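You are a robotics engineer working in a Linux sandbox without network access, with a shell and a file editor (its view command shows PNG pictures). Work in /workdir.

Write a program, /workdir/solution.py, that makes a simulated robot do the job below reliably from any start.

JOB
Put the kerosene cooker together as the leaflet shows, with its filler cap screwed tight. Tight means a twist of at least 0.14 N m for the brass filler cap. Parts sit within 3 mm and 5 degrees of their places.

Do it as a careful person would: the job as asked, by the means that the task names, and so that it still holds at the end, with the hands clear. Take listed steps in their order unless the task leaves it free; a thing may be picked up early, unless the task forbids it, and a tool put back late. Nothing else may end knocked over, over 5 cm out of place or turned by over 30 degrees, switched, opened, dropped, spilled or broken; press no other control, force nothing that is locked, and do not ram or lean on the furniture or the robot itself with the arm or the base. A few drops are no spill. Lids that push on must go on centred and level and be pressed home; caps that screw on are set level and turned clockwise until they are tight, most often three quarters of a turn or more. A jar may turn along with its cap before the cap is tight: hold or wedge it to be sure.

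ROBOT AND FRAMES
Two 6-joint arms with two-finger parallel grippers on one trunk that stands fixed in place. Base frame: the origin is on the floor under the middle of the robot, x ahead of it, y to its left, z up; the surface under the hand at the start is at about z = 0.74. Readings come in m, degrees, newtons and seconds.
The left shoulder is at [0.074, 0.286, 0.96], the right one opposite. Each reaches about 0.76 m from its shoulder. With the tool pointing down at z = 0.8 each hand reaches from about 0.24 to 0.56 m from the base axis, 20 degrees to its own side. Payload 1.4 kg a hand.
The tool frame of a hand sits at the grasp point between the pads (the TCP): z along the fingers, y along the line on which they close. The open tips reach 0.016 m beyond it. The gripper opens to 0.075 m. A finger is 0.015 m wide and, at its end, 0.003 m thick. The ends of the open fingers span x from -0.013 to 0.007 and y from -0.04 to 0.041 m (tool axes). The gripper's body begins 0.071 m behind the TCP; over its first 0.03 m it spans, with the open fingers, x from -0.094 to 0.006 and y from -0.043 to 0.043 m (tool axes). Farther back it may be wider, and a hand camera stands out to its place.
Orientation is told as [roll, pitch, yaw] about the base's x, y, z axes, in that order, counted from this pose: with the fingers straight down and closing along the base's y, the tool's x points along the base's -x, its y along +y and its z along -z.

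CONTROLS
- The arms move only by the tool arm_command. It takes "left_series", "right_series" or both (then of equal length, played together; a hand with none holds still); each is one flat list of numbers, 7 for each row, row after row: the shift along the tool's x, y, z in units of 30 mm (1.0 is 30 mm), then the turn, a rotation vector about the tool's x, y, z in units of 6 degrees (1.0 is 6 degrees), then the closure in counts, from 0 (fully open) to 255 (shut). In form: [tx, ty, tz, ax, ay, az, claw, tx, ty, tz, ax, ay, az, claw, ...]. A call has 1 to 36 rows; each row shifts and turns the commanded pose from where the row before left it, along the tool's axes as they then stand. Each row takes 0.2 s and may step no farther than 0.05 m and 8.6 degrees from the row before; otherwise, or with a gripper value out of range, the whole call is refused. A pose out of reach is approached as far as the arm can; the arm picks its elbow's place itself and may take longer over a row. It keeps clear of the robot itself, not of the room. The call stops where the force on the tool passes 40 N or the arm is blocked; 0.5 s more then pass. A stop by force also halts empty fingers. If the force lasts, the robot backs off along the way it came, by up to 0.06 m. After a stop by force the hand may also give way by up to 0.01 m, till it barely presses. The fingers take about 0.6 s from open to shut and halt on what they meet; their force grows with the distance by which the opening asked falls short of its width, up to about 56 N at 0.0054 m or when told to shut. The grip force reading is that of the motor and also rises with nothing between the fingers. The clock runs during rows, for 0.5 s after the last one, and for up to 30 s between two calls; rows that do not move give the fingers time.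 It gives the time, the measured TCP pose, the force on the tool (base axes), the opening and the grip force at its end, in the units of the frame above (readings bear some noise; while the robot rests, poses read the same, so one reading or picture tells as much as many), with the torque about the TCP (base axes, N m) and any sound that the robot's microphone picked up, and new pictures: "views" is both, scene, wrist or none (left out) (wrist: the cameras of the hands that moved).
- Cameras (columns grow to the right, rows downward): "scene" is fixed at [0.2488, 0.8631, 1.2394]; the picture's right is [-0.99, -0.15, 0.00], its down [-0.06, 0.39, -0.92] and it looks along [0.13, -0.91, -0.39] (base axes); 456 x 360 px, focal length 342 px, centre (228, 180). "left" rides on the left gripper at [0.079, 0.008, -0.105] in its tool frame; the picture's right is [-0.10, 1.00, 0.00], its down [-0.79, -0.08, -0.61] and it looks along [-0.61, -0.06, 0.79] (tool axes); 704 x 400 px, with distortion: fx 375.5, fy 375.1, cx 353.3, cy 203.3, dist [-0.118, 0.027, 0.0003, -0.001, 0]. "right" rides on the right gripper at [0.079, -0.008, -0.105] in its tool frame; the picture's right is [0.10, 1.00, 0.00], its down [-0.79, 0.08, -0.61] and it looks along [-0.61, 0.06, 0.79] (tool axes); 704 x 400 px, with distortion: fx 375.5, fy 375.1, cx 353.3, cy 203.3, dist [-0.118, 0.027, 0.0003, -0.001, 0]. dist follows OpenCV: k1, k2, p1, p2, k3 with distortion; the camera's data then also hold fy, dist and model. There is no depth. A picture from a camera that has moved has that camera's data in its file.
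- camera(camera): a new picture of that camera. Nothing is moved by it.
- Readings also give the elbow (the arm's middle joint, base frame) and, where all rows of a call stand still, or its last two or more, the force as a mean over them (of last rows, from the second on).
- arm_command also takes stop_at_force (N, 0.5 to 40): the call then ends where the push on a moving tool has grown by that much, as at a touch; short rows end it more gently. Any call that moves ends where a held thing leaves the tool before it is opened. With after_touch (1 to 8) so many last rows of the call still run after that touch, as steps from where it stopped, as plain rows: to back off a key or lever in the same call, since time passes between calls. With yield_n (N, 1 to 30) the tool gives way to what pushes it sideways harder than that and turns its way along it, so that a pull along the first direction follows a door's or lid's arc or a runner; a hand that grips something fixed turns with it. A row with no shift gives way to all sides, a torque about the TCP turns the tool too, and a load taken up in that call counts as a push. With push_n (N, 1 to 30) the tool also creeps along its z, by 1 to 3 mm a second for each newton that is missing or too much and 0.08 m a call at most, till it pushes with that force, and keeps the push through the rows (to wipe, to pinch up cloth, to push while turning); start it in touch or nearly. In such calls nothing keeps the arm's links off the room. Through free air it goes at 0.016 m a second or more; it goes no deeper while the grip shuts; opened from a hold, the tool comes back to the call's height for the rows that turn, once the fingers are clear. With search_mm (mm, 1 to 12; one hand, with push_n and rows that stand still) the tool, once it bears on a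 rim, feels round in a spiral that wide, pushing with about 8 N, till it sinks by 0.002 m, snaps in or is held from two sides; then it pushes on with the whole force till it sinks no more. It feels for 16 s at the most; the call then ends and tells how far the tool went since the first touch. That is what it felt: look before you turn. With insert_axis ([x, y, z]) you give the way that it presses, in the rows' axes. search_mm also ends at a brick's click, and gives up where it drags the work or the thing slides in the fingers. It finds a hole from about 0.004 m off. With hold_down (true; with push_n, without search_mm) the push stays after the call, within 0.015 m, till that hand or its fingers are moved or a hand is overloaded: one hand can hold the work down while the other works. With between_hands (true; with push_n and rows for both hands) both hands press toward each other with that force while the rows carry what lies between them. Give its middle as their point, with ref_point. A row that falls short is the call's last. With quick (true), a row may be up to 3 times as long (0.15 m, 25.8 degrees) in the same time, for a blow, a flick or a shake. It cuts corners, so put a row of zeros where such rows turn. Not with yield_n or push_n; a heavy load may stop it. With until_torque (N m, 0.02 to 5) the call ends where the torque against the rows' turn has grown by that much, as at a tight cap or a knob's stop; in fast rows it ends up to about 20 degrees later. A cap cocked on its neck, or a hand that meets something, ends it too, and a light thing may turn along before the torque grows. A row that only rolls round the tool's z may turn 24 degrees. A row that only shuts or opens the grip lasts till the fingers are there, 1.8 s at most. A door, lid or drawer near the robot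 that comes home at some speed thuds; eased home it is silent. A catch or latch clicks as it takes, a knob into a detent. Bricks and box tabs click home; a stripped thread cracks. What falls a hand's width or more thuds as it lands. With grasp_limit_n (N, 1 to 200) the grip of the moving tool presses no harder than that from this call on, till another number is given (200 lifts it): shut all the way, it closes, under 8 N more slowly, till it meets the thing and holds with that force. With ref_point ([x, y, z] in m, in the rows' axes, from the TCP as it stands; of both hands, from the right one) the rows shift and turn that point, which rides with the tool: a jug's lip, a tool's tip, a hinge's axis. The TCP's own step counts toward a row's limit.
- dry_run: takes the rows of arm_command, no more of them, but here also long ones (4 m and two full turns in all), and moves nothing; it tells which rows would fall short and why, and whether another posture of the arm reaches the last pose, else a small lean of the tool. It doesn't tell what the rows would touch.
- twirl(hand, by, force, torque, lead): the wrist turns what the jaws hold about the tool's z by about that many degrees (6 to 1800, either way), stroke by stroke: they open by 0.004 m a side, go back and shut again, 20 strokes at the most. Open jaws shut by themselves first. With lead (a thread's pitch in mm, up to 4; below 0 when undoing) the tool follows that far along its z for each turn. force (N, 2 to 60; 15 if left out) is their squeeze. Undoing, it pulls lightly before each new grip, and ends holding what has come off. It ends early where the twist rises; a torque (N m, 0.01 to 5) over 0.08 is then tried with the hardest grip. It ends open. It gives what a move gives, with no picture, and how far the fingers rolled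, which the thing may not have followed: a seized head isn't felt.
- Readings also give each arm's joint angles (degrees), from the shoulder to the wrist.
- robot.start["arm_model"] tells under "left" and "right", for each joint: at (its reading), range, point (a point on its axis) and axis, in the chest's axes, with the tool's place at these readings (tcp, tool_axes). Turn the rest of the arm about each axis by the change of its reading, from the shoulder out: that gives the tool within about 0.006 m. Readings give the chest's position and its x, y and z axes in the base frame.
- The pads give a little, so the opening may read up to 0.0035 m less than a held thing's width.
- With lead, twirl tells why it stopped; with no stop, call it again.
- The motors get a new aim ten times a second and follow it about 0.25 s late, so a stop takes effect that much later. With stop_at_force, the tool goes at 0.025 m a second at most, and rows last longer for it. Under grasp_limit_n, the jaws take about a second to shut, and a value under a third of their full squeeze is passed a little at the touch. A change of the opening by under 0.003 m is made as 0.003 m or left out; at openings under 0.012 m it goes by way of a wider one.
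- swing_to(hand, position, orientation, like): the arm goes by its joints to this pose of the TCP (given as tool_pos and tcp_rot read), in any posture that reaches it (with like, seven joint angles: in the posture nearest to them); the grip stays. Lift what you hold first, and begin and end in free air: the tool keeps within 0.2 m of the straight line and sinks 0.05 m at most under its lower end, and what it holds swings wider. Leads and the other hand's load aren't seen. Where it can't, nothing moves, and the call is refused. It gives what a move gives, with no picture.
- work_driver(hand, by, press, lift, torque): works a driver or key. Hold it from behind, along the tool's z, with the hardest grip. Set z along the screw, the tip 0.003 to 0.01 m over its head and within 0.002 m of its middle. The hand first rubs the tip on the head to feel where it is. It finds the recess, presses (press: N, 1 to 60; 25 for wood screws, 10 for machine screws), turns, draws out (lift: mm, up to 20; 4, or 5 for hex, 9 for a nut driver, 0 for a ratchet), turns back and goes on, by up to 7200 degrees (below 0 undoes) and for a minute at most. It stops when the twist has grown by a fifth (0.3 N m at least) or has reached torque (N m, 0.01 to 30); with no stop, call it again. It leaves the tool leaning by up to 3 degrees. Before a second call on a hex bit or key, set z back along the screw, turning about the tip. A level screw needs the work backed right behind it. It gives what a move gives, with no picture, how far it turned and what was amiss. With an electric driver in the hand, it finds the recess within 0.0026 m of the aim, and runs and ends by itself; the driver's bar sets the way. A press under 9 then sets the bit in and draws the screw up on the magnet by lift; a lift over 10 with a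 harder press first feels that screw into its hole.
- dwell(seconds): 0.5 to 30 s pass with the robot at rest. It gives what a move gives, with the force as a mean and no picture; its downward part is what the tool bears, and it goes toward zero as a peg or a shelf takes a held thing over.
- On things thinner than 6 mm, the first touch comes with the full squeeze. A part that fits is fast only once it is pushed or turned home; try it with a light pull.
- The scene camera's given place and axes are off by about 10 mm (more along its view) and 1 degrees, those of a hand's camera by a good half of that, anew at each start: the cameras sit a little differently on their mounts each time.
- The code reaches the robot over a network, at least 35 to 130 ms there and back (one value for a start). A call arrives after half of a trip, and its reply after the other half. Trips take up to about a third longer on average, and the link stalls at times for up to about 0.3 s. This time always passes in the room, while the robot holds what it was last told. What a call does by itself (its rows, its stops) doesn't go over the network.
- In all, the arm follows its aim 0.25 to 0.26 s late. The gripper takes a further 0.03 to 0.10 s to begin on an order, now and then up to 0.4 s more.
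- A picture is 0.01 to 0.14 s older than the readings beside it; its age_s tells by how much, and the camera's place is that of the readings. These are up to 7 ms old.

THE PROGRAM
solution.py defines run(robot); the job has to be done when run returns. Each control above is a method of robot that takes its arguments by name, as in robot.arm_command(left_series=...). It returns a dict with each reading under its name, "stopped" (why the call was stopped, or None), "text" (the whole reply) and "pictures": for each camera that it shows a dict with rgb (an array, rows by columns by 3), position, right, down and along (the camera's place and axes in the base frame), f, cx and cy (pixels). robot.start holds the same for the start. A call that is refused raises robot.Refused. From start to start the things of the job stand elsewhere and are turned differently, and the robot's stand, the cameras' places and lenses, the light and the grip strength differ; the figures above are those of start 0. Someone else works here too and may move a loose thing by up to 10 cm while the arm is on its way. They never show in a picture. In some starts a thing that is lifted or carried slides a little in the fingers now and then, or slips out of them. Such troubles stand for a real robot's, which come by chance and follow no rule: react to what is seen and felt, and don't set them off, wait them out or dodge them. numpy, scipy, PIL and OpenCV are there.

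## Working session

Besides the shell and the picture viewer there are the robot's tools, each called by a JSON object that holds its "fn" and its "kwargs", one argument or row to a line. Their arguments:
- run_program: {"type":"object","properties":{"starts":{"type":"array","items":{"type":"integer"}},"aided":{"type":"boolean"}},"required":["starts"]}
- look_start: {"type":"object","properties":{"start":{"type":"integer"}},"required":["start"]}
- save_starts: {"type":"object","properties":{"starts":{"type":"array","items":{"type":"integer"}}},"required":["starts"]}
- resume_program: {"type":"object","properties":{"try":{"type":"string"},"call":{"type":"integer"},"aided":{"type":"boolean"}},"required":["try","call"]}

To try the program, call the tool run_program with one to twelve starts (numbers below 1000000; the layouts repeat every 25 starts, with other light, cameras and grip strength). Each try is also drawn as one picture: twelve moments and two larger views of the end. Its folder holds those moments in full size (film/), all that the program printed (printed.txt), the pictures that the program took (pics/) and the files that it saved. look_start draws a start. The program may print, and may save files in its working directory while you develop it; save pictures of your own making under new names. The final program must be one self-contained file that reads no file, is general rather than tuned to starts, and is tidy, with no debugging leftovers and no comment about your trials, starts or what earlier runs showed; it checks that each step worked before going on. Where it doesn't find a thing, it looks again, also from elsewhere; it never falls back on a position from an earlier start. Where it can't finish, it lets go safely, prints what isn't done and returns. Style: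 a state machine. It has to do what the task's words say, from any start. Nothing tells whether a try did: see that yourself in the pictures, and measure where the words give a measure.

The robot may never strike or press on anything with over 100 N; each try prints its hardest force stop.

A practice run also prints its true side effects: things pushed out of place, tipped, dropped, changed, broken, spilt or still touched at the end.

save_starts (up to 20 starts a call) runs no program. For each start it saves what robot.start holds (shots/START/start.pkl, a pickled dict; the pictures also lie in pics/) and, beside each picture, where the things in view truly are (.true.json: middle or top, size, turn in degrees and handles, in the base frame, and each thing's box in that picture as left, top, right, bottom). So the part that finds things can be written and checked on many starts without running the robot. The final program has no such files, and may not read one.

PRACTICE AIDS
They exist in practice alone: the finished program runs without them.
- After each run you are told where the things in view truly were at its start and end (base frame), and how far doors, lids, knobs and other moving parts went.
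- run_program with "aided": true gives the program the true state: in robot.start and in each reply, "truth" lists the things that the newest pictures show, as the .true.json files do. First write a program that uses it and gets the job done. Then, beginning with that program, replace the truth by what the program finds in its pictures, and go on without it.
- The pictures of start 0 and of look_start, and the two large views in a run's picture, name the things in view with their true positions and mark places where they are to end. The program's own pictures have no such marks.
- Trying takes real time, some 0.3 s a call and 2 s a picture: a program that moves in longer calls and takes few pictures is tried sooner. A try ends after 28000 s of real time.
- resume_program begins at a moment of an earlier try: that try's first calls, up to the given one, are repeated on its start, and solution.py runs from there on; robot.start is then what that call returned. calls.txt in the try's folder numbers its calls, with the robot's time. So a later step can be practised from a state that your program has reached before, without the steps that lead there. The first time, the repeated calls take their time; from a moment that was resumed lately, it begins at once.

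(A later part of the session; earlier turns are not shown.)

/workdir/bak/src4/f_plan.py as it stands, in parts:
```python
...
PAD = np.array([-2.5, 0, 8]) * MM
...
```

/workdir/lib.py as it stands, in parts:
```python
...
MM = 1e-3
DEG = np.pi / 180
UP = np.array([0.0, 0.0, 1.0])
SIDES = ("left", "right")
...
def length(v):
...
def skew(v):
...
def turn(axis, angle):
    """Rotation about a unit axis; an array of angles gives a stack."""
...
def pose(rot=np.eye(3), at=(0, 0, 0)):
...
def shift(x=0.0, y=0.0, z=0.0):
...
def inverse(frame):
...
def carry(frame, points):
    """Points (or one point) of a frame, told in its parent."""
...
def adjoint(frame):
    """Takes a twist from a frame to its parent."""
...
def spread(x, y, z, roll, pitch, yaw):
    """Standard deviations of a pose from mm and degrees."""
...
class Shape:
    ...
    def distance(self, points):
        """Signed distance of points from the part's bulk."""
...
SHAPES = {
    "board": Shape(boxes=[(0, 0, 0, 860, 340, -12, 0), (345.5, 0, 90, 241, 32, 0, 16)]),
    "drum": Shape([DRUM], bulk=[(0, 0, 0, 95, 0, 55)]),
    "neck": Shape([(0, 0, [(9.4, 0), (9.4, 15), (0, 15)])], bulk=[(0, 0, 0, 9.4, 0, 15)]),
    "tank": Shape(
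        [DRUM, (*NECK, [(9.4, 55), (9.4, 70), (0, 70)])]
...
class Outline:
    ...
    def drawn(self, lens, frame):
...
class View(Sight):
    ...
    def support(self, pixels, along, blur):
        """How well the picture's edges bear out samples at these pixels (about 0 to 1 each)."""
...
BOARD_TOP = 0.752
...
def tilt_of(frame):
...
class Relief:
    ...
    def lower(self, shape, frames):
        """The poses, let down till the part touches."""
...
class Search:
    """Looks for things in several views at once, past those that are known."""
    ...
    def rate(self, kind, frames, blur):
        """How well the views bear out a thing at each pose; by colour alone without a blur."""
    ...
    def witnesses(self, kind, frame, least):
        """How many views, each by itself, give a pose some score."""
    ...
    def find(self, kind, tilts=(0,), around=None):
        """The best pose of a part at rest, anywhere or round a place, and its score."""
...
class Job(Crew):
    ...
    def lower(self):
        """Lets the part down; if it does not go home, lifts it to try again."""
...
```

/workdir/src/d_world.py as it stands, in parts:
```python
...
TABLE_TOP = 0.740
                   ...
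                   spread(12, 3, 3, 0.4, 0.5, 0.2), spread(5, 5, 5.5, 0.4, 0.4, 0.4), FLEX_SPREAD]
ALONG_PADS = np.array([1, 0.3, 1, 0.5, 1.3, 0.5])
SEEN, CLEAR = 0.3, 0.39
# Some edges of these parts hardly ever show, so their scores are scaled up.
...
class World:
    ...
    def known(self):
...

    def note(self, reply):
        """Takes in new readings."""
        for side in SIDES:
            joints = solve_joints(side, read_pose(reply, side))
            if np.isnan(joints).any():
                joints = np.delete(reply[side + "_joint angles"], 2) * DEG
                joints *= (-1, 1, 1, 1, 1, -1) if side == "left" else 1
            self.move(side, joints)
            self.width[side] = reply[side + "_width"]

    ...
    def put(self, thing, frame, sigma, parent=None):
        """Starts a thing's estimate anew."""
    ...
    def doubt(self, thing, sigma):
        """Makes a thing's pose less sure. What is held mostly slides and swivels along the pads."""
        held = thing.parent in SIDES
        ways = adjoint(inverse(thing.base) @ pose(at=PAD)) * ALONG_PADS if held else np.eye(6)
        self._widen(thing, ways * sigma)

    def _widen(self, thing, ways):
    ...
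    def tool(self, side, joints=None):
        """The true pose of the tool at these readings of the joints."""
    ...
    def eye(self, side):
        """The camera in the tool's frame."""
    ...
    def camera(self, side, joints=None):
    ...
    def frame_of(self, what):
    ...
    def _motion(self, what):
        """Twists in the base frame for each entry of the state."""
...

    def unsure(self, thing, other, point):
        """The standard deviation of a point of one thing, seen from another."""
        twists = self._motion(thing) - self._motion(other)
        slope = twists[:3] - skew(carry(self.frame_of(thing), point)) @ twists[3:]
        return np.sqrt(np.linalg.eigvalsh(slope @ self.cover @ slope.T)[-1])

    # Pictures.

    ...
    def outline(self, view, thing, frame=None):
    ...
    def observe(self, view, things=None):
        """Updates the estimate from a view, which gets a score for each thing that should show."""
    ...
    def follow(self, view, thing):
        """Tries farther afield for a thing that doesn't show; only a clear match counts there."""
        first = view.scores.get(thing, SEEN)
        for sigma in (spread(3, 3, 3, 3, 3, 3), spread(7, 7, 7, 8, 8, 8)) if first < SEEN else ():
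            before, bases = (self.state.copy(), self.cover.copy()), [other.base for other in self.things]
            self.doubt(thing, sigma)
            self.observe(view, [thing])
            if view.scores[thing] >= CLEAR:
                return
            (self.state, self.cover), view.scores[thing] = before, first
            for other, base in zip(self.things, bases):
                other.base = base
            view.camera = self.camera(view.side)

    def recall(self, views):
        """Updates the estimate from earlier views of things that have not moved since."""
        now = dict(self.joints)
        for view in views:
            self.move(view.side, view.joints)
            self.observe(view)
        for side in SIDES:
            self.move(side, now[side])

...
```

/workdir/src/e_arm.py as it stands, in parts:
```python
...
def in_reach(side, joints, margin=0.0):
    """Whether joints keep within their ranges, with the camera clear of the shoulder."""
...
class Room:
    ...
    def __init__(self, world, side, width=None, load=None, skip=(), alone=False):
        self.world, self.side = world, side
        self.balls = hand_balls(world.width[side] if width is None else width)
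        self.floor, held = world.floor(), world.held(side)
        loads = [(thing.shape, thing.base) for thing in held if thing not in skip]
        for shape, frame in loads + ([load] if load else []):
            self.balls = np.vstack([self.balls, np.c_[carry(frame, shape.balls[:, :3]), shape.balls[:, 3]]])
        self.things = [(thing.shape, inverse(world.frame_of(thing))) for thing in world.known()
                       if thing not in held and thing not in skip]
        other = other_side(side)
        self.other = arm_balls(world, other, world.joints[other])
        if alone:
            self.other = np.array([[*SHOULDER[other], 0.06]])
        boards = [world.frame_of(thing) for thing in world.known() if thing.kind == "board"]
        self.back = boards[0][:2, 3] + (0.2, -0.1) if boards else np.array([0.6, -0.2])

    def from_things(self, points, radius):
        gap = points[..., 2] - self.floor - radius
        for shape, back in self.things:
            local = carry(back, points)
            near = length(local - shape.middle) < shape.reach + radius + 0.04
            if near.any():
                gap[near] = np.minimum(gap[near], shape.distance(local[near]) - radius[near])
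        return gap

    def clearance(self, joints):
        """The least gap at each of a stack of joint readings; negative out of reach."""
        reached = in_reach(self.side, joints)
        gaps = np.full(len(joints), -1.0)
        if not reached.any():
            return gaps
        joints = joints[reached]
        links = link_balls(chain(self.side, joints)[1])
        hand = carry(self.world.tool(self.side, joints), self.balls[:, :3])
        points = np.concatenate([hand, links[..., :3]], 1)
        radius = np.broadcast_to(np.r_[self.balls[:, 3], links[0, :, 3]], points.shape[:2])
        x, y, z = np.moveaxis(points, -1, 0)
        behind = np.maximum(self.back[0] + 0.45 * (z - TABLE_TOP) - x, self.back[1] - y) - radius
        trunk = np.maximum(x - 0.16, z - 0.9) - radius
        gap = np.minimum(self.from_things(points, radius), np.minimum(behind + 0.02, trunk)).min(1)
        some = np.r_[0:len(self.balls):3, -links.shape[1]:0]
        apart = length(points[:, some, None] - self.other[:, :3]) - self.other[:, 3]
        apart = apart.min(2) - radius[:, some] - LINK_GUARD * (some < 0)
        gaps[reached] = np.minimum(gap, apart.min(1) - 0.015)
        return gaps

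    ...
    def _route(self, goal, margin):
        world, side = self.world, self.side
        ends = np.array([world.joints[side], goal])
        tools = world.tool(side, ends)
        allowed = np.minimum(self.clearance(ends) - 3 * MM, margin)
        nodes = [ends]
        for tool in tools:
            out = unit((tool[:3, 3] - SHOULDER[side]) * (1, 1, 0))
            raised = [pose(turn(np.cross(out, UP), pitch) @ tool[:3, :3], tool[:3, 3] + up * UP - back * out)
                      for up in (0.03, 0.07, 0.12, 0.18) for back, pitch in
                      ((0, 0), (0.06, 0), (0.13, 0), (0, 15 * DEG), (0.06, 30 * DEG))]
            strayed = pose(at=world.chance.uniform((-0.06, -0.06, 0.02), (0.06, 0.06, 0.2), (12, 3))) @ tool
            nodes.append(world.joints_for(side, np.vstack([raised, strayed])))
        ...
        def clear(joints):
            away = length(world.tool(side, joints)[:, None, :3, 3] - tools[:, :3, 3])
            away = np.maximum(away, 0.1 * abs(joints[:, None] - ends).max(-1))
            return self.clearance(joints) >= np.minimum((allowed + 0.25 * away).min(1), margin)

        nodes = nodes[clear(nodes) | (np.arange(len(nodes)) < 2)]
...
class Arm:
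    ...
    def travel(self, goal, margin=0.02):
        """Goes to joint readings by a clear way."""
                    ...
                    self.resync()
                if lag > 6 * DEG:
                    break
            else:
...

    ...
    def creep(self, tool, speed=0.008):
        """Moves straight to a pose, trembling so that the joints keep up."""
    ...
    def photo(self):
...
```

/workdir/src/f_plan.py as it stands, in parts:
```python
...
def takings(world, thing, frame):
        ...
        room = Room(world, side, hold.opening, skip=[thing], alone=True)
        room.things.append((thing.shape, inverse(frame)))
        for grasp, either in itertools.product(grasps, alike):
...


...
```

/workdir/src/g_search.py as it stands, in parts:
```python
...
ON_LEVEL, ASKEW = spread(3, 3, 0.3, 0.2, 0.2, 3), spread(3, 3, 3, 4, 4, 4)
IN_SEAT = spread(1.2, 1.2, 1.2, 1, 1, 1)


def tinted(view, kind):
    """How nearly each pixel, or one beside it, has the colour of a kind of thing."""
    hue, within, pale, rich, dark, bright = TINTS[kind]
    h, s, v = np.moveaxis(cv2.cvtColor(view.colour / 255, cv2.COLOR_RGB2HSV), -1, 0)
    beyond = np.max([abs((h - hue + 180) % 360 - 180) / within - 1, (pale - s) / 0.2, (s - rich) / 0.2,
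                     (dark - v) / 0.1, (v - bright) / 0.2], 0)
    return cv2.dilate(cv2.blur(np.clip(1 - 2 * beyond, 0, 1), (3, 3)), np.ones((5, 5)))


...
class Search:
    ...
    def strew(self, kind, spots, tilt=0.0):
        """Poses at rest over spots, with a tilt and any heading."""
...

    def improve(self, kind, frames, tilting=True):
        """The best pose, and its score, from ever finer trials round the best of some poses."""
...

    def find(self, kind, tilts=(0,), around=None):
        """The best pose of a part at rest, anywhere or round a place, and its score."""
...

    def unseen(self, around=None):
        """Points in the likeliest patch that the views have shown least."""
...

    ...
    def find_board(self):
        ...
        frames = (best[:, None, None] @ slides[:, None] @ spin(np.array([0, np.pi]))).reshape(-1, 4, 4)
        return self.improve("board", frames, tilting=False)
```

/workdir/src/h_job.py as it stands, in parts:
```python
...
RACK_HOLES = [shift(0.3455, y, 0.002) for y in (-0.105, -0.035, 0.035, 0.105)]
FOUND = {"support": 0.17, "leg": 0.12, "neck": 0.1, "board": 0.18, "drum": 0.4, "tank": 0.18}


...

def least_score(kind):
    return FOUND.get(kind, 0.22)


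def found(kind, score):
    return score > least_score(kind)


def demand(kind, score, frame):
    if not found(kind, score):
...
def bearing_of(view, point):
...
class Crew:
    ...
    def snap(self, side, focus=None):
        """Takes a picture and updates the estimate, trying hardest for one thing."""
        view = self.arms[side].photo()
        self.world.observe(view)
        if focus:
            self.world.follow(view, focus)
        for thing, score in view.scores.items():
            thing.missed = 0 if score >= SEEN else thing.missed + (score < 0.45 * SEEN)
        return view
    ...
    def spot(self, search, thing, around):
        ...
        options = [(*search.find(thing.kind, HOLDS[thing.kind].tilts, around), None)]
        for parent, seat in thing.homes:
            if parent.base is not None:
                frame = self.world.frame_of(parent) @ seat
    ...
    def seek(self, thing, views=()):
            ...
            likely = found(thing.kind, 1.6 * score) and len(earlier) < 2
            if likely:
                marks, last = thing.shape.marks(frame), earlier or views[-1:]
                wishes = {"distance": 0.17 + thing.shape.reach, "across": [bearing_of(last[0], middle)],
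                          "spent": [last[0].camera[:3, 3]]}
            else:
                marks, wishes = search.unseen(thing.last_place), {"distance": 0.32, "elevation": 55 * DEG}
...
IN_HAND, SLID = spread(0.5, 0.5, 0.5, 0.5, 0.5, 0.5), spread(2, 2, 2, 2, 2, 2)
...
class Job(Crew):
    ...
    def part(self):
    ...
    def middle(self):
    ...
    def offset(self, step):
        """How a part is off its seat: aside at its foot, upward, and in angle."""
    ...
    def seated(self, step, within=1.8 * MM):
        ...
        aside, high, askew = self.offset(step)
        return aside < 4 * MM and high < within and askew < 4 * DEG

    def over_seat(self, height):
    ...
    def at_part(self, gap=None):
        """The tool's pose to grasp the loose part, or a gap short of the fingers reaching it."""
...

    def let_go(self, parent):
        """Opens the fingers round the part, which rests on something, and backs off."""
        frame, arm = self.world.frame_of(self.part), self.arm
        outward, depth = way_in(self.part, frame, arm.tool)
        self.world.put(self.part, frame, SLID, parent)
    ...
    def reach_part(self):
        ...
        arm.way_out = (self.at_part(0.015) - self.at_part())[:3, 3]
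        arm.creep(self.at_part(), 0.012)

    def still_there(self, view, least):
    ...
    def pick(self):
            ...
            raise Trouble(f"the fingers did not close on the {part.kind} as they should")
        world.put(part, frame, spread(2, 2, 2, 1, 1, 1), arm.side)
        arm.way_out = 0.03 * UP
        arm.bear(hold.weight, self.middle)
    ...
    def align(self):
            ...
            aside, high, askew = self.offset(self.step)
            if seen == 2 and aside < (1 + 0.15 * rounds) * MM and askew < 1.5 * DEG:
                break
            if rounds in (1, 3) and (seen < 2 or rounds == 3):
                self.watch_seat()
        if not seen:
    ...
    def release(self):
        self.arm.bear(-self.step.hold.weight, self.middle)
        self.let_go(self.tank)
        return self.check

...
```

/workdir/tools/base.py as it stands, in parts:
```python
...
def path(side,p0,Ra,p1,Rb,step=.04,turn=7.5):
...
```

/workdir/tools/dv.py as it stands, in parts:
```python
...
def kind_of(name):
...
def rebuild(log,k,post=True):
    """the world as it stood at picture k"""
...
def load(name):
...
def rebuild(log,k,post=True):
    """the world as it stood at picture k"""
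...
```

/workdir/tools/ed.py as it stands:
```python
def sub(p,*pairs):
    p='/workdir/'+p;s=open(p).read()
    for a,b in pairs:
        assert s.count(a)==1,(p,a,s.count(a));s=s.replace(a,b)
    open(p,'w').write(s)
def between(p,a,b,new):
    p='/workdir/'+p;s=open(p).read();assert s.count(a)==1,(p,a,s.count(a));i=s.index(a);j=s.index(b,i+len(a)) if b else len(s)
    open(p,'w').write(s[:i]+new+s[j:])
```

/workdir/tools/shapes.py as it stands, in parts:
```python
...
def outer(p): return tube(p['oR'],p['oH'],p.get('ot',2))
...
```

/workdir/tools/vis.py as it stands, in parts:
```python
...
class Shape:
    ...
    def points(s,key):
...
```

```bash
cd /workdir; cat tools/fake.py; cat tools/r6.py; cat tools/r7.py
```

```text
"""kinematic stand-in for the robot, to catch plain bugs before a real try"""
import sys,pickle,json,time;sys.path.insert(0,'/workdir')
import numpy as np, solution as S
from scipy.spatial.transform import Rotation
class Fake:
    class Refused(Exception): pass
    def __init__(s,st):
        s.start=pickle.load(open(f'/workdir/shots/{st}/start.pkl','rb'));T={}
        for c in['scene','left','right']:
            for t in json.load(open(f'/workdir/shots/{st}/pics/000_{c}.true.json'))['things']: T[t['name'],tuple(t['centre'])]=t
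        import glob
        for d in glob.glob(f'/workdir/runs/01[45]_start{st}'):
            T={}
            for p in pickle.load(open(d+'/log.pkl','rb'))['pics']:
                for t in p['truth']: T[t['name'],tuple(np.round(t['centre'],2))]=t
        s.T0=list(T.values());s.T={k:S.read_pose(s.start,k) for k in S.SIDES};s.w={k:.075 for k in S.SIDES};s.t=0;s.job=None;s.sw=0
        s.M={k:S.inverse(s.T[k])@S.camera_pose(s.start['pictures'][k]) for k in S.SIDES}
    def reply(s):
        r=dict(s.start,clock=round(s.t,1),text='',stopped=None)
        for k in S.SIDES: r[k+'_tool_pos']=s.T[k][:3,3];r[k+'_tcp_rot']=Rotation.from_matrix(s.T[k][:3,:3]@S.DOWN).as_euler('xyz',degrees=True);r[k+'_width']=s.w[k];r[k+'_moment']=[0,0,.25*(s.sw>3)]
        return r
    def arm_command(s,**k):
        c=s.job
        if k.get('grasp_limit_n',200)<100:
            s.sw+=1
            if s.sw==3: c.part.base=S.shift(z=-.004)@c.part.base
        for side in S.SIDES:
            for r in np.reshape(k.get(side+'_series',[]),(-1,7)):
                assert np.linalg.norm(r[:3])*.03<=.05 and np.linalg.norm(r[3:6])*6<=8.6
                s.T[side]=s.T[side]@S.nudge(np.r_[r[:3]*.03,r[3:6]*6*S.DEG]);s.w[side]=max(.075*(1-r[6]/255),c.step.hold.thick*(side==c.arm.side));s.t+=.2
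        s.t+=.5;return s.reply()
    def camera(s,camera):
        C=s.T[camera]@s.M[camera];p=dict(s.start['pictures'][camera],position=C[:3,3],right=C[:3,0],down=C[:3,1],along=C[:3,2]);p['rgb']=p['rgb'][:]*0+100
        return dict(pictures={camera:p})
def seeded(c):
    w=c.world;left=list(w.things);srch=S.Search(w,[])
    for t in sorted(R.T0,key=lambda t:('board' not in t['name'],t['centre'][0])):
        k=S.kind_of(t['name'])
        if k:
            th=next(x for x in left if x.kind==k);left.remove(th);F=S.tframe(t)[1]
            if t['tilt']==180: F=th.shape.flipped(F)
            elif t['tilt']:
                R_=S.spin(S.ANY_WAY)@S.pose(S.turn((1,0,0),t['tilt']*S.DEG))@S.spin(t['yaw']*S.DEG)@S.pose(at=-th.shape.middle);C=S.pose(at=t['centre'])@R_;L=S.Relief(w).lower(th.shape,C);F=L[L[:,2,3].argmin()]
            w.put(th,F,S.ON_LEVEL)
    for th in left: print('missing',th.kind);w.put(th,S.shift(.4,-.3,.752),S.ON_LEVEL)


    for side in S.SIDES: c.park(side)
    return c.next_step
def observe(w,view,things=None): view.camera=w.camera(view.side);view.scores={t:1 for t in w.known()}
_lose=S.World.lose
def lose(w,t):
    if t.base is not None: t.F=w.frame_of(t)
    _lose(w,t)
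def seek(c,t,views=()):
    F=t.F;ax=S.UP if S.tilt_of(F)<.8 else S.unit(F[:3,2]*(1,1,0));c.world.put(t,S.Relief(c.world).lower(t.shape,S.pose(S.swing(F[:3,2],ax)@F[:3,:3],F[:3,3])),S.ON_LEVEL);print('  set at',F[:3,3]*1e3,S.tilt_of(F)/S.DEG)
def experiment(c): R.job=c;c.run()
_pick=S.Job.pick
def pick(c):
    out.append(f'{c.part.kind[:3]}:{c.arm.side[0]}{np.arctan2(np.hypot(*c.grasp[:2,2]),-c.grasp[2,2])/S.DEG:.0f}');return _pick(c)
if __name__=='__main__':
    S.World.observe=observe;S.Arm.effort=lambda *a:0;S.World.fit_fingers=lambda *a:1;S.Job.survey=seeded;S.Job.seek=seek;S.World.lose=lose;S.experiment=experiment;S.Job.pick=pick
    S.pickle=type('p',(),dict(dump=lambda *a:0))
    for st in sys.argv[1:]: t=time.time();R=Fake(int(st));out=[];S.NOTES.clear();S.PICS.clear();print('==',st);S.run(R);print(*out,'cpu %.0f'%(time.time()-t))
# r6.py run:k ... : small overlays
from dv import *
ims=[];logs={}
for a in sys.argv[1:]:
    r,k=a.split(':');k=int(k)
    if r not in logs: logs={r:load(r)}
    w,v,sc=rebuild(logs[r],k);ims.append(overlay(w,v,text=f'{r[-7:]} {k} '+' '.join('%s%.0f'%(t.kind[0],100*s) for t,s in sc.items())))
montage(ims,2,'/workdir/v/a.png')
# r7.py run:k[:kind] ... : zoomed overlays round the focus part (raw | overlay)
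from dv import *
ims=[];logs={}
for a in sys.argv[1:]:
    r,k,*rest=a.split(':');k=int(k)
    if r not in logs: logs={r:load(r)}
    w,v,sc=rebuild(logs[r],k);p=logs[r]['pics'][k]
    th=w.things[int(rest[0])] if rest else ([t for t in w.things if t.parent in SIDES] or [w.things[p['focus']]])[0]
    uv=v.lens.project(carry(inverse(w.camera(v.side))@w.frame_of(th),th.shape.balls[:,:3]));uv=np.clip(uv,0,v.lens.size)
    c=(uv.min(0)+uv.max(0))/2;h=max(np.ptp(uv,axis=0).max()/2+15,40);s=350/(2*h)
    M=np.array([[-s,0,175+s*c[0]],[0,-s,175+s*c[1]]]);im=cv2.warpAffine((255*(v.colour[...,::-1].clip(0,255)/255.)**.8).astype(np.uint8),M,(350,350),flags=cv2.INTER_CUBIC);ov=im.copy()
    for t in w.known():
        e=w.outline(v,t)
        if not len(e): continue
        F=inverse(w.camera(v.side))@w.frame_of(t);u,_=e.drawn(v.lens,F);_,off,ww=v.match(e,F,3)
        for x,o,q in zip(u@M[:,:2].T+M[:,2],off,ww):
            if abs(x).max()<2000: cv2.circle(ov,(int(x[0]*8),int(x[1]*8)),8,((0,255,0) if t is th else (255,255,0)) if q>0 and abs(o)<1 else (255,0,255),-1,cv2.LINE_AA,3)
    cv2.putText(ov,f'{r[-7:]} {k} {100*sc.get(th,-1):.0f}',(3,14),0,.45,(0,255,255),1);ims.append(np.hstack([im,ov]))
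montage(ims,2,'/workdir/v/a.png')
```

```bash
cd /workdir/tools; cat > /tmp/e1.py <<'EOF'
from ed import *
sub('src/d_world.py',
("ALONG_PADS = np.array([1, 0.3, 1, 0.5, 1.3, 0.5])\n",""),
('''        """Makes a thing's pose less sure. What is held mostly slides and swivels along the pads."""
        held = thing.parent in SIDES
        ways = adjoint(inverse(thing.base) @ pose(at=PAD)) * ALONG_PADS if held else np.eye(6)
        self._widen(thing, ways * sigma)
''','''        """Makes a thing's pose less sure. What is held mostly slides down, or sags about the pads."""
        ways = np.eye(6)
        if thing.parent in SIDES:
            pads = inverse(self.frame_of(thing)) @ pose(at=carry(self.tool(thing.parent), PAD))
            ways = adjoint(pads) * np.r_[0.3, 0.3, 1.3, np.full(3, 0.35 if thing.shape.slim else 1)]
        self._widen(thing, ways * sigma)
'''),
('''    def note(self, reply):
        """Takes in new readings."""''','''    def overhang(self, thing):
        """How far something that was lost over a thing may stick out from it."""
        lost = [other for other in self.things if other.base is None and other.last_place is not None]
        return max([min(other.shape.reach, 0.06) for other in lost if thing.kind != "board"
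                    and length((other.last_place - self.middle(thing))[:2])
                    < other.shape.reach + thing.shape.reach], default=0)

    def note(self, reply):
        """Takes in new readings."""'''),
('''    def unsure(self, thing, other, point):
        """The standard deviation of a point of one thing, seen from another."""
        twists = self._motion(thing) - self._motion(other)
        slope = twists[:3] - skew(carry(self.frame_of(thing), point)) @ twists[3:]
        return np.sqrt(np.linalg.eigvalsh(slope @ self.cover @ slope.T)[-1])

''',''),
('''        first = view.scores.get(thing, SEEN)
        for sigma in''','''        first = SEEN if thing.shape.slim else view.scores.get(thing, SEEN)
        for sigma in'''),
('''    def recall(self, views):''','''    def follow_slide(self, view, rod):
        """A rod may have slid far through the fingers, which shows only at the rims of its end."""
        back, drops, scores = inverse(self.camera(view.side)), np.arange(-4, 29) * MM, []
        sideways = np.outer(np.arange(-5, 6), (1, 0))[:, None]
        for frame in self.frame_of(rod) @ pose(at=np.outer(-drops, UP)):
            edges = self.outline(view, rod, frame)
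            pixels, along = edges.drawn(view.lens, back @ frame)
            weights = 1 + 2 * (abs(edges.tangents[:, 2]) < 0.5)
            scores.append(((view.support(pixels + sideways, along, 1) - 0.12) @ weights).max())
        if max(scores) > np.max(scores, where=abs(drops) < 1.5 * MM, initial=-np.inf) + 5:
            rod.base = rod.base @ shift(z=-drops[np.argmax(scores)])

    def recall(self, views):'''),
)
sub('src/h_job.py',
('''        view = self.arms[side].photo()
        self.world.observe(view)
''','''        view = self.arms[side].photo()
        for thing in self.world.held(side):
            if thing.shape.slim:
                self.world.follow_slide(view, thing)
        self.world.observe(view)
'''),
('''        return aside < 4 * MM and high < within and askew < 4 * DEG
''','''        within = step.hold.lead / 2 if step.thing.shape.slim else within
        return aside < 4 * MM and high < within and askew < 4 * DEG
'''),
('''    def let_go(self, parent):
        """Opens the fingers round the part, which rests on something, and backs off."""
        frame, arm = self.world.frame_of(self.part), self.arm
''','''    def let_go(self, parent, sinking=0.0):
        """Opens the fingers round the part, which rests on something, and backs off."""
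        frame, arm = shift(z=-sinking) @ self.world.frame_of(self.part), self.arm
'''),
("        self.let_go(self.tank)\n","        self.let_go(self.tank, self.offset(self.step)[1] * self.part.shape.slim)\n"),
('''        world.put(part, frame, spread(2, 2, 2, 1, 1, 1), arm.side)
''','''        world.put(part, frame, spread(1, 1, 1, 0.3, 0.3, 0.3), arm.side)
        world.doubt(part, SLID)
'''),
('''            if seen == 2 and aside < (1 + 0.15 * rounds) * MM and askew < 1.5 * DEG:
                break
            if rounds in (1, 3) and (seen < 2 or rounds == 3):
''','''            if seen + rounds > 1 and seen and aside < (1 + 0.15 * rounds) * MM and askew < 1.5 * DEG:
                break
            if rounds == 3 or rounds == 1 and not seen:
'''),
('''        arm.creep(self.at_part(), 0.012)
''','''        # A low part is pinched with the fingertips right down on what it lies on.
        lying = part.shape.slim and tilt_of(world.frame_of(part)) > 70 * DEG
        deeper = 3.5 * MM if part.kind == "support" else 1.5 * MM * lying
        arm.creep(shift(z=-deeper) @ self.at_part(), 0.012)
'''),
)
sub('src/e_arm.py',
('''        self.things = [(thing.shape, inverse(world.frame_of(thing))) for thing in world.known()
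                       if thing not in held and thing not in skip]
''','''        self.things = [(thing.shape, inverse(world.frame_of(thing)), world.overhang(thing))
                       for thing in world.known() if thing not in held and thing not in skip]
'''),
('''        gap = points[..., 2] - self.floor - radius
        for shape, back in self.things:
            local = carry(back, points)
            near = length(local - shape.middle) < shape.reach + radius + 0.04
            if near.any():
                gap[near] = np.minimum(gap[near], shape.distance(local[near]) - radius[near])
        return gap

    def clearance(self, joints):
        """The least gap at each of a stack of joint readings; negative out of reach."""
        reached = in_reach(self.side, joints)
        gaps = np.full(len(joints), -1.0)
''','''        gaps = (points[..., 2] - radius)[..., None] - (TABLE_TOP, self.floor)
        for shape, back, overhang in self.things:
            local = carry(back, points)
            near = length(local - shape.middle) < shape.reach + overhang + radius + 0.04
            if near.any():
                gap = shape.distance(local[near]) - radius[near]
                gaps[near] = np.minimum(gaps[near], gap[:, None] - (0, overhang))
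        return gaps

    def clearance(self, joints):
        return self.gaps(joints).min(1)

    def gaps(self, joints):
        """At each of some joint readings, the gap to what is known and to where lost things may be."""
        reached = in_reach(self.side, joints)
        gaps = np.full((len(joints), 2), -1.0)
'''),
('''        gap = np.minimum(self.from_things(points, radius), np.minimum(behind + 0.02, trunk)).min(1)
''','''        fixed = np.minimum(behind + 0.02, trunk).min(1)
'''),
('''        gaps[reached] = np.minimum(gap, apart.min(1) - 0.015)
''','''        gaps[reached] = self.from_things(points, radius).min(1)
        gaps[reached, 0] = np.min([gaps[reached, 0], fixed, apart.min(1) - 0.015], 0)
'''),
("allowed = np.minimum(self.clearance(ends) - 3 * MM, margin)","allowed = np.minimum(self.gaps(ends) - 3 * MM, margin)"),
('''            return self.clearance(joints) >= np.minimum((allowed + 0.25 * away).min(1), margin)
''','''            wanted = np.minimum((allowed + 0.25 * away[..., None]).min(1), margin)
            return (self.gaps(joints) >= wanted).all(1)
'''),
("                if lag > 6 * DEG:\n","                if lag > (9 if laden else 6) * DEG:\n"),
)
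sub('src/f_plan.py',("room.things.append((thing.shape, inverse(frame)))","room.things.append((thing.shape, inverse(frame), 0))"))
EOF
PYTHONPATH=. python3 /tmp/e1.py; cd ..; grep -n "unsure(\|from_things\|\.things\b.*room\|room\.things" src/*.py tools/hook.py tools/fake.py; ./build.sh tools/hook.py; tools/seg.sh 023_start18 1530 1640 200
```

```text
src/e_arm.py:52:    def from_things(self, points, radius):
src/e_arm.py:83:        gaps[reached] = self.from_things(points, radius).min(1)
src/f_plan.py:107:        room.things.append((thing.shape, inverse(frame), 0))
 p485 c1533 r w42.4 b70 SUP48 | true [211. 104. 13.] tilt 0 yaw 118.0 err [ 0.5 0.6 -0.9] et 0.1
pick [support] c1536 t3745 right q[ 14.9 43.6 102.7 -9.5 109.9 23.6]
 p486 c1537 r w42.4 b61 SUP37 | true [211. 104. 13.] tilt 0 yaw 118.0 err [ 0.5 0.5 -0.9] et 0.1
 p487 c1541 r w28.6 b64 SUP35 | true [212. 101. 41.] tilt 0 yaw 119.0 err [-0.1 2.6 -0.7] et 0.5
carry_over [support] c1541 t3753 right q[ 14.9 39.2 102.6 -5.3 110.2 23.6]
 BEHIND 1542 right aim [18. 25.5 64.3 27.8 99.7 16.4] at [ 17.4 23.7 69.4 26.2 100.3 16.3] tcp [ 597.1 -156.1 1079.7] F [0.0, -0.4, -2.7] clock: 3756.7 left_tool_pos: [0.2736, 0.4369, 0.9945] left_tcp
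 p488 c1545 r w28.4 b-1 j37 l8 o58 l13 SUP42 off 9.3 63.1 6.4 | true [ 3. 8. 267.] tilt 7 yaw 178.0 err [-1.2 0.7 -1. ] et 6.4
 STOP 1547 stopped in row 13 (right hand): the held thing left the tool; the commanded pose is now the measured one
 TROUBLE the support slipped out of the fingers
recover [support] c1547 t3770 right q[30.6 39.9 54. 37.1 75.6 -8.6]
seek [support] c1547 t3770 right q[30.6 39.9 54. 37.1 75.6 -8.6] support
 p489 c1551 l w0.0 t37 b67 c42 b49 j29 l18 l7 l3 support lost: [([0.481, 0.076, 0.943], 18)]
 p490 c1554 l w0.0 t44 b55 c51 b39 i13 o42 j36 l8 l25 l6 support lost: [([0.481, 0.076, 0.943], 18)]
 p491 c1557 l w0.0 t13 b64 b3 i4 o13 j-1 l6 l18 l-5 support lost: [([0.481, 0.076, 0.943], 18)]
 p492 c1560 l w0.0 t35 b68 b4 i23 o21 j2 l24 l9 l-2 support lost: [([0.481, 0.076, 0.943], 18)]
 p493 c1564 l w0.0 t3 b41 c16 b25 i15 o25 j17 l1 l-0 l-1 l0 support lost: [([0.482, 0.075, 0.943], 16)]
 p494 c1567 l w0.0 t26 b51 c28 b29 i21 o28 j29 l2 l-2 l4 support lost: [([0.482, 0.075, 0.943], 16)]
 p495 c1570 l w0.0 t32 b55 c8 b22 i13 o28 j16 l9 l-1 l-2 support lost: [([0.482, 0.075, 0.943], 16)]
 p496 c1573 l w0.0 t27 b61 c15 b6 i16 o32 j19 l1 l2 l-2 support lost: [([0.482, 0.075, 0.943], 16)]
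 p497 c1576 l w0.0 t36 b49 c3 b32 i18 o24 j7 l15 l1 support lost: [([0.482, 0.075, 0.943], 16)]
 p498 c1580 l w0.0 t34 b61 c56 b48 i21 o40 j25 l-2 l18 support lost: [([0.482, 0.079, 0.943], 18)]
 p499 c1583 l w0.0 t25 b59 c51 b21 i22 o32 j12 l1 l-1 l3 support lost: [([0.482, 0.079, 0.943], 18)]
 p500 c1586 l w0.0 t34 b61 c48 b26 i36 o33 j13 l-9 l1 support lost: [([0.482, 0.079, 0.943], 18)]
 p501 c1589 l w0.0 t34 b57 c47 b34 i35 o35 j14 l2 l-9 l2 support lost: [([0.482, 0.079, 0.943], 18)]
 p502 c1592 l w0.0 t25 b60 c47 b37 i8 o24 j11 l4 l18 l8 support lost: [([0.482, 0.079, 0.943], 18)]
 p503 c1595 l w0.0 t23 b69 c23 b18 i4 o18 j10 l6 l9 l7 support lost: [([0.482, 0.079, 0.943], 18)]
 p504 c1598 l w0.0 t22 b60 c56 b15 i35 o34 j14 l-2 l-1 l-3 l5 support lost: [([0.482, 0.079, 0.943], 18)]
 TROUBLE the support is not to be found
recover [support] c1598 t3937 right q[-33.7 -8.2 107.2 65.9 87.4 -8.6]
seek [support] c1598 t3937 right q[-33.7 -8.2 107.2 65.9 87.4 -8.6] support
 p505 c1601 l w0.0 t36 b60 c50 b31 i10 o21 j9 l28 l4 l13 support lost: [([0.482, 0.079, 0.943], 18)]
 p506 c1605 l w0.0 t36 b57 c47 b53 j6 l20 l-2 support lost: [([0.482, 0.079, 0.943], 18)]
 p507 c1609 l w0.0 t23 b60 c54 b18 i30 o23 j15 l1 l2 l-3 support lost: [([0.461, 0.066, 0.916], 65)]
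 p508 c1612 l w0.0 t39 b60 c45 b3 i13 o43 j16 l5 l5 l1 support lost: [([0.461, 0.066, 0.916], 65)]
 p509 c1615 l w0.0 t33 b64 c31 b5 i12 o13 j18 l5 l-0 l12 support lost: [([0.461, 0.066, 0.916], 65)]
 p510 c1618 l w0.0 t23 b65 c6 b33 i12 o24 j15 l9 l-1 support lost: [([0.461, 0.066, 0.916], 65)]
 p511 c1621 l w0.0 t23 b60 c50 b10 i28 o22 j12 l3 l3 l2 l-1 support lost: [([0.461, 0.066, 0.916], 65)]
 p512 c1624 l w0.0 t31 b60 c38 b9 i18 o7 j13 l-4 l13 support lost: [([0.461, 0.066, 0.916], 65)]
 p513 c1627 l w0.0 t25 b55 c35 b4 i18 o7 j9 l5 support lost: [([0.461, 0.066, 0.916], 65)]
 p514 c1630 l w0.0 t15 b65 c5 b25 i3 o4 j0 l-5 l23 l1 support lost: [([0.473, 0.07, 0.929], 42)]
 p515 c1633 l w0.0 t29 b62 c44 b-1 i23 o38 j8 l3 l-3 l4 l10 support lost: [([0.47, 0.071, 0.924], 50)]
 p516 c1636 l w0.0 t33 b59 c47 b3 i28 o27 j14 l9 l-3 l3 support lost: [([0.47, 0.071, 0.924], 50)]
 p517 c1639 l w0.0 t24 b66 c22 b16 i26 o19 j9 l2 l24 l7 support lost: [([0.47, 0.071, 0.924], 50)]
```

```bash
cd /workdir/tools; export OMP_NUM_THREADS=1; python3 r6.py 023_start18:489 023_start18:490 023_start18:494 023_start18:498
```

```text
(no output)
```

View /workdir/v/a.png

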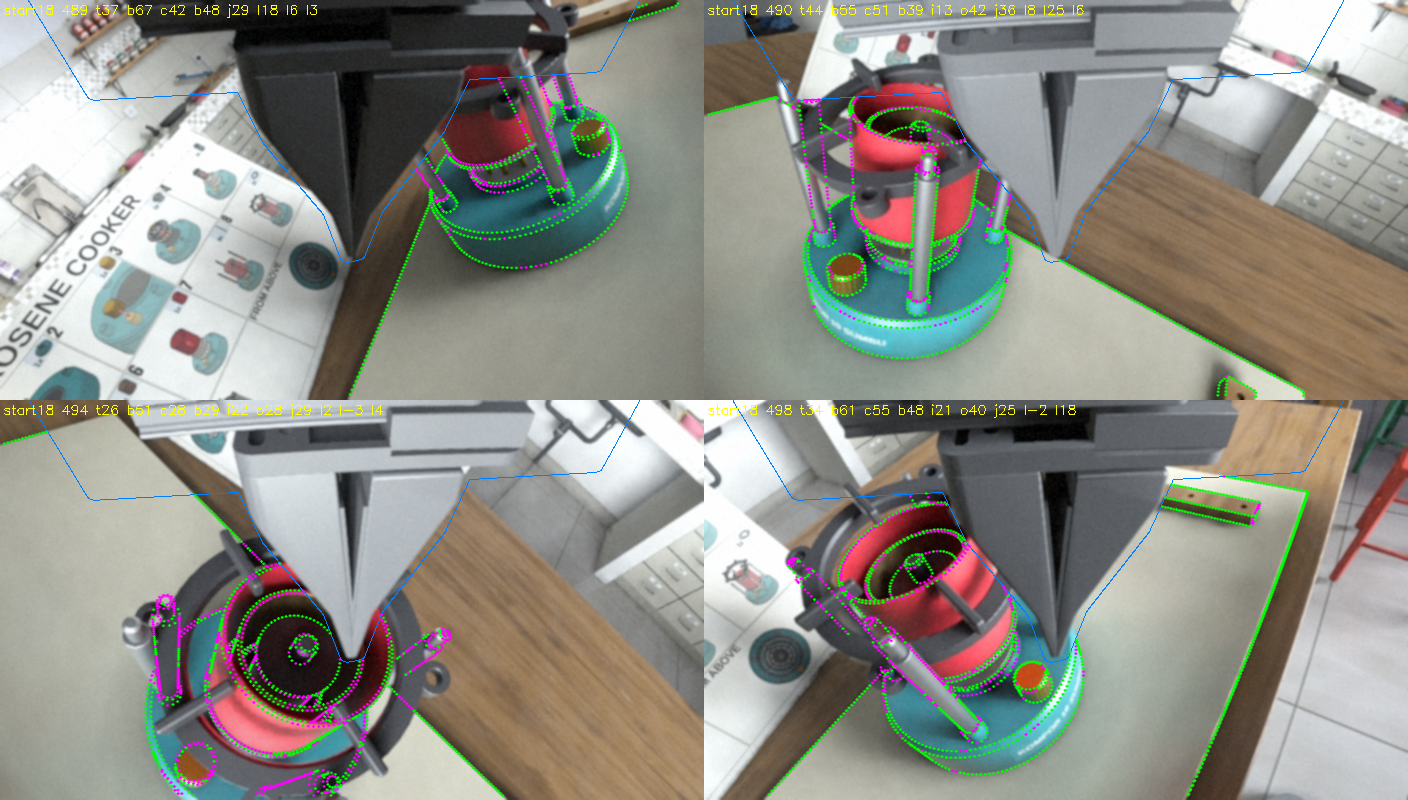

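```bash
cd /workdir/tools; export OMP_NUM_THREADS=1; cat > t1.py <<'EOF'
from dv import *
import glob,os
log=load('023_start18')
for k in(488,489,490,498,506,510,520,len(log['pics'])-1):
    print(k,[(t['name'][-6:],t['centre'],t['tilt']) for t in log['pics'][k]['truth'] if kind_of(t['name']) in('leg','jacket','support')])
for d in sorted(glob.glob('/workdir/runs/02[123]*')):
    n=os.path.basename(d)
    try: log=load(n)
    except Exception: continue
    ks=[k for k,p in enumerate(log['pics']) if p['pre'][2][-1][2] in SIDES]
    if not ks: continue
    T={}
    for k in ks[:4]:
        for t in log['pics'][k]['truth'] or []:
            if kind_of(t['name'])in('leg','tank'): T[kind_of(t['name']),tuple(np.round(t['centre'],2))]=t
    tk=[t for (a,b),t in T.items() if a=='tank'][0];F=inverse(pose(turn(UP,tk['yaw']*DEG),tk['centre']))
    print(n,[(np.round(carry(F,t['centre'])[:2]*1e3,1).tolist(),t['tilt']) for (a,b),t in T.items() if a=='leg'])
EOF
python3 t1.py
```

```text
488 [('jacket', [0.495, 0.075, 0.896], 0), ('er leg', [0.552, 0.127, 0.882], 1), ('er leg', [0.552, 0.018, 0.882], 1), ('er leg', [0.442, 0.018, 0.882], 0), ('er leg', [0.443, 0.129, 0.882], 1), ('upport', [0.504, 0.07, 1.019], 7)]
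489 [('jacket', [0.496, 0.074, 0.896], 0), ('er leg', [0.55, 0.121, 0.883], 6), ('er leg', [0.55, 0.018, 0.882], 1), ('er leg', [0.439, 0.015, 0.883], 4), ('er leg', [0.436, 0.132, 0.883], 6), ('upport', [0.481, 0.076, 0.943], 18)]
490 [('jacket', [0.496, 0.074, 0.896], 0), ('er leg', [0.55, 0.121, 0.883], 6), ('er leg', [0.55, 0.018, 0.882], 1), ('er leg', [0.439, 0.015, 0.883], 4), ('er leg', [0.436, 0.132, 0.883], 6), ('upport', [0.481, 0.076, 0.943], 18)]
498 [('jacket', [0.497, 0.074, 0.896], 0), ('er leg', [0.549, 0.125, 0.883], 3), ('er leg', [0.551, 0.019, 0.882], 2), ('er leg', [0.44, 0.016, 0.883], 2), ('er leg', [0.434, 0.13, 0.883], 7), ('upport', [0.482, 0.079, 0.943], 18)]
506 [('jacket', [0.497, 0.074, 0.896], 0), ('er leg', [0.549, 0.125, 0.883], 3), ('er leg', [0.551, 0.019, 0.882], 2), ('er leg', [0.44, 0.016, 0.883], 2), ('er leg', [0.434, 0.13, 0.883], 7), ('upport', [0.482, 0.079, 0.943], 18)]
510 [('jacket', [0.497, 0.073, 0.896], 0), ('er leg', [0.553, 0.129, 0.882], 1), ('er leg', [0.551, 0.019, 0.882], 2), ('er leg', [0.434, 0.019, 0.883], 7), ('er leg', [0.434, 0.132, 0.883], 7), ('upport', [0.461, 0.066, 0.916], 65)]
520 [('jacket', [0.497, 0.074, 0.896], 0), ('er leg', [0.553, 0.129, 0.882], 1), ('er leg', [0.551, 0.019, 0.882], 2), ('er leg', [0.435, 0.018, 0.883], 6), ('er leg', [0.437, 0.132, 0.883], 5), ('upport', [0.47, 0.072, 0.924], 52)]
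600 [('jacket', [0.497, 0.074, 0.896], 0), ('er leg', [0.552, 0.129, 0.882], 1), ('er leg', [0.551, 0.019, 0.882], 2), ('er leg', [0.443, 0.016, 0.883], 2), ('er leg', [0.443, 0.128, 0.882], 1), ('upport', [0.474, 0.011, 0.882], 87)]
021_start0 [([-54.0, 56.0], 1), ([54.0, -56.0], 0), ([-56.0, -55.0], 0), ([56.0, 54.0], 1), ([-55.0, 55.0], 0)]
021_start1 [([-55.0, 56.0], 0), ([54.0, 56.0], 2), ([53.0, -55.1], 1), ([-57.1, -54.0], 1)]
021_start10 [([-56.0, 56.0], 2), ([-55.0, -55.0], 1), ([55.0, 56.0], 0), ([57.0, -54.0], 1)]
021_start14 [([-55.0, 56.0], 1), ([56.0, 57.0], 1), ([57.1, -54.0], 1), ([-55.0, -54.0], 1)]
021_start2 [([54.9, -55.2], 1), ([-55.8, 55.3], 1), ([-54.0, -54.0], 1), ([55.2, 54.9], 0)]
023_start11 [([54.0, 55.0], 1), ([56.0, -54.0], 1), ([-55.0, -56.0], 1), ([-56.0, 55.0], 1)]
023_start18 [([-54.0, 56.0], 1), ([55.0, 56.0], 1), ([55.0, -54.0], 0), ([-56.0, -53.0], 1)]
023_start3 [([-54.7, 54.0], 1), ([-55.1, -55.5], 1), ([54.4, -56.0], 2), ([56.2, 56.4], 1)]
023_start4 [([-54.0, 56.1], 2), ([56.1, 54.0], 1), ([54.0, -56.1], 0), ([-56.1, -55.0], 0)]
023_start5 [([55.0, -55.0], 0), ([-56.0, 54.0], 0), ([54.0, 55.0], 0), ([-54.0, -55.0], 1)]
023_start7 [([-53.0, 55.0], 1), ([-55.0, -54.0], 1), ([56.0, 55.0], 0), ([54.0, -56.0], 1)]
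```

```bash
cd /workdir/tools; export OMP_NUM_THREADS=1; cat > t2.py <<'EOF'
from dv import *
log=load('023_start18')
views=[]
for k in range(489,497):
    w,v,sc=rebuild(log,k);views.append(v)
tk=[t for t in log['pics'][490]['truth'] if 'tank' in t['name']][0]
C=w.frame_of(w.things[0])@inverse(pose(turn(UP,tk['yaw']*DEG),[*tk['centre'][:2],.752]))
true=carry(C,(0.481,0.076,0.943));last=carry(C,(0.5,0.072,1.0))
def improve(s,kind,frames):
    shape=SHAPES[kind]
    for blur, kept, step in ((4,60,8*MM),(4, 30, 6 * MM), (4, 14, 4 * MM),(4,10,3*MM), (2, 7, 2 * MM), (2, 3, MM), (2, 1, 0)):
        scores=s.rate(kind,frames,blur)
        marks, order, best = carry(frames, shape.middle + np.eye(3) * shape.reach), np.argsort(-scores), []
        while len(order) and len(best) < kept:
            best.append(order[0]);order = order[length(marks[order] - marks[order[0]]).max(1) > 2 * step]
        n=3000//len(best)
        frames=np.repeat(frames[best],n,0)
        moves=s.chance.normal(size=(len(frames),6))*step*s.chance.random((len(frames),1))*2;moves[::n]=0
        rot=Rotation.from_rotvec(moves[:,3:]/shape.reach).as_matrix()@frames[:,:3,:3]
        frames=pose(rot,carry(frames,shape.middle)+moves[:,:3]-rot@shape.middle)
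    return scores[best[0]],frames[0]
sh=SHAPES['support']
for sel in([0,1],[1,2],[0,1,2,3],[4,5,6],[5,7]):
  s=Search(w,[views[i] for i in sel])
  for rep in range(3):
    t=time.time();n=30000;ch=s.chance
    rot=Rotation.from_rotvec(ch.normal(0,.35,(n,3))*(1,1,0)).as_matrix()@turn(UP,ch.uniform(-np.pi,np.pi,n))
    mid=last+ch.normal(0,.025,(n,3));fr=s.relief.lower(sh,pose(rot,mid-rot@sh.middle));fr[:,2,3]-=ch.uniform(0,.05,n)
    sc,F=improve(s,'support',fr)
    print(sel,'%.2f'%sc,(carry(F,(0,0,.013))-true)*1e3,'%.0f'%(tilt_of(F)/DEG),'t%.1f'%(time.time()-t),s.witnesses('support',F,.17))
  sc,F=s.find('support',(0,np.pi),last);print('   old %.2f'%sc,(carry(F,(0,0,.013))-true)*1e3)
EOF
python3 t2.py
```

```text
[0, 1] 0.26 [-1.48  0.82  1.79] 21 t5.1 2
[0, 1] 0.23 [ 44.29 -55.25 -84.01] 46 t2.2 2
[0, 1] 0.26 [ 47.66 -42.34 -84.79] 45 t1.9 2
   old 0.07 [ 166.58  -58.5  -122.95]
[1, 2] 0.28 [-0.83  1.22 -0.35] 18 t2.9 2
[1, 2] 0.29 [-1.02  1.49 -0.27] 18 t2.0 2
[1, 2] 0.29 [-0.74  1.62 -0.94] 18 t2.8 2
   old 0.07 [ 173.7    35.83 -122.94]
[0, 1, 2, 3] 0.26 [-0.22  0.81  0.26] 19 t4.1 4
[0, 1, 2, 3] 0.26 [-0.63  1.26  0.14] 19 t3.4 3
[0, 1, 2, 3] 0.24 [-0.41  1.82  0.23] 17 t3.3 3
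   old 0.05 [ 139.84   80.79 -119.95]
[4, 5, 6] 0.23 [ 0.71 -0.59 -0.76] 15 t3.8 3
[4, 5, 6] 0.23 [ 0.28 -2.12 -2.11] 16 t2.6 2
[4, 5, 6] 0.23 [ 0.39 -0.44 -0.22] 17 t2.7 3
   old 0.04 [ 120.7   116.72 -136.09]
[5, 7] 0.31 [ 0.09 -1.87 -1.17] 16 t2.1 2
[5, 7] 0.32 [ 0.07 -2.1  -1.16] 16 t1.7 2
[5, 7] 0.27 [-0.44 -2.26 -1.57] 16 t1.7 2
   old 0.06 [ 130.03   60.74 -135.75]
```

```bash
cd /workdir/tools; export OMP_NUM_THREADS=1; cat > /tmp/e2.py <<'EOF'
from ed import *
between('src/g_search.py','    def improve(self','    def find(self','''    def intrusion(self, shape, frames):
        """How deep a part at each pose would be in the known things."""
        marks = shape.marks(frames, 40)
        return -np.min([thing.shape.distance(carry(inverse(self.world.frame_of(thing)), marks)).min(-1)
                        for thing in self.world.known()] + [np.zeros(len(frames))], 0)

    def improve(self, kind, frames, resting=True, free=(1, 1, 0, 1, 1, 1), trials=900):
        """The best pose, and its score, from ever finer trials round the best of some poses."""
        shape = SHAPES[kind]
        stages = ((4, 30, 5 * MM), (4, 14, 4 * MM), (2, 7, 2 * MM), (2, 3, MM), (2, 1, 0))
        for blur, kept, step in stages if resting else ((4, 60, 8 * MM), (4, 40, 6 * MM)) + stages:
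            scores = self.rate(kind, frames, blur)
            if resting:
                scores -= np.clip(carry(frames, shape.middle)[:, 2] - shape.reach - BOARD_TOP, 0, 0.1)
                scores -= 0.02 * (abs(np.sin(2 * tilt_of(frames))) > 0.01)
            order, best = np.argsort(-scores)[:3000], []
            if free[2]:
                scores[order] -= 20 * np.maximum(self.intrusion(shape, frames[order]) - step - MM, 0)
                order = order[np.argsort(-scores[order])]
            marks = carry(frames, shape.middle + np.eye(3) * shape.reach)
            while len(order) and len(best) < kept:
                best.append(order[0])
                order = order[length(marks[order] - marks[order[0]]).max(1) > 2 * step]
            frames, count = np.repeat(frames[best], trials // len(best), 0), trials // len(best) * len(best)
            moves = self.chance.normal(size=(count, 6)) * self.chance.random((count, 1)) * 2 * step * free
            moves[:: trials // len(best)] = 0
            moves[:, 3:5] *= self.chance.random((count, 1)) < (0.5 if resting else 1)
            rot = Rotation.from_rotvec(moves[:, 3:] / shape.reach).as_matrix() @ frames[:, :3, :3]
            frames = pose(rot, carry(frames, shape.middle) + moves[:, :3] - rot @ shape.middle)
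            frames = self.relief.lower(shape, frames) if resting else frames
        return scores[best[0]], frames[0]

''')
sub('src/g_search.py',
('''    def unseen(self''','''    def find_caught(self, kind, around, count=30000):
        """The best pose, and its score, of a part that fell on other things and may hang among them."""
        shape, chance = SHAPES[kind], self.chance
        lean = chance.normal(size=(count, 3)) * (1, 1, 0) * chance.choice((0.3, 0.3, 1.2), (count, 1))
        rot = Rotation.from_rotvec(lean).as_matrix() @ turn(UP, chance.uniform(-np.pi, np.pi, count))
        frames = self.relief.lower(shape, pose(rot, chance.normal(around, 0.03, (count, 3)) - rot @ shape.middle))
        frames[:, 2, 3] -= chance.uniform(0, 0.05, count)
        score, frame = self.improve(kind, frames, resting=False, free=np.ones(6), trials=2400)
        return min(least_score(kind) / 0.2, 0.9) * score, frame

    def unseen(self'''),
('return self.improve("board", frames, tilting=False)','return self.improve("board", frames, resting=False, free=(1, 1, 0, 0, 0, 1))\n\n'),
('''IN_SEAT = spread(1.2, 1.2, 1.2, 1, 1, 1)
''','''IN_SEAT = spread(1.2, 1.2, 1.2, 1, 1, 1)
FOUND = {"support": 0.17, "leg": 0.12, "neck": 0.1, "board": 0.18, "drum": 0.4, "tank": 0.18}


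def least_score(kind):
    return FOUND.get(kind, 0.22)


def found(kind, score):
    return score > least_score(kind)
'''))
sub('src/h_job.py',
('''FOUND = {"support": 0.17, "leg": 0.12, "neck": 0.1, "board": 0.18, "drum": 0.4, "tank": 0.18}
''',''),
('''def least_score(kind):
    return FOUND.get(kind, 0.22)


def found(kind, score):
    return score > least_score(kind)


''',''),
('''        for parent, seat in thing.homes:
''','''        if len(search.views) > 1 and any(map(self.world.overhang, self.world.known())):
            options.append((*search.find_caught(thing.kind, thing.last_place), None))
        for parent, seat in thing.homes:
'''),
('''            if likely:
                marks, last = thing.shape.marks(frame), earlier or views[-1:]
                wishes = {"distance": 0.17 + thing.shape.reach, "across": [bearing_of(last[0], middle)],
                          "spent": [last[0].camera[:3, 3]]}
''','''            if not likely and looks < 2 and thing.last_place is not None:
                likely, frame = True, search.strew(kind, thing.last_place[None, :2])[0]
                middle = carry(frame, thing.shape.middle)
            if likely:
                marks, last = thing.shape.marks(frame), (earlier or views[-1:])[:1]
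                wishes = {"distance": 0.17 + thing.shape.reach, "spent": [view.camera[:3, 3] for view in last],
                          "across": [bearing_of(view, middle) for view in last]}
'''))
EOF
PYTHONPATH=. python3 /tmp/e2.py; cd ..; grep -n "overhang" src/*.py
```

```text
src/d_world.py:95:    def overhang(self, thing):
src/e_arm.py:43:        self.things = [(thing.shape, inverse(world.frame_of(thing)), world.overhang(thing))
src/e_arm.py:54:        for shape, back, overhang in self.things:
src/e_arm.py:56:            near = length(local - shape.middle) < shape.reach + overhang + radius + 0.04
src/e_arm.py:59:                gaps[near] = np.minimum(gaps[near], gap[:, None] - (0, overhang))
src/h_job.py:107:        if len(search.views) > 1 and any(map(self.world.overhang, self.world.known())):
```

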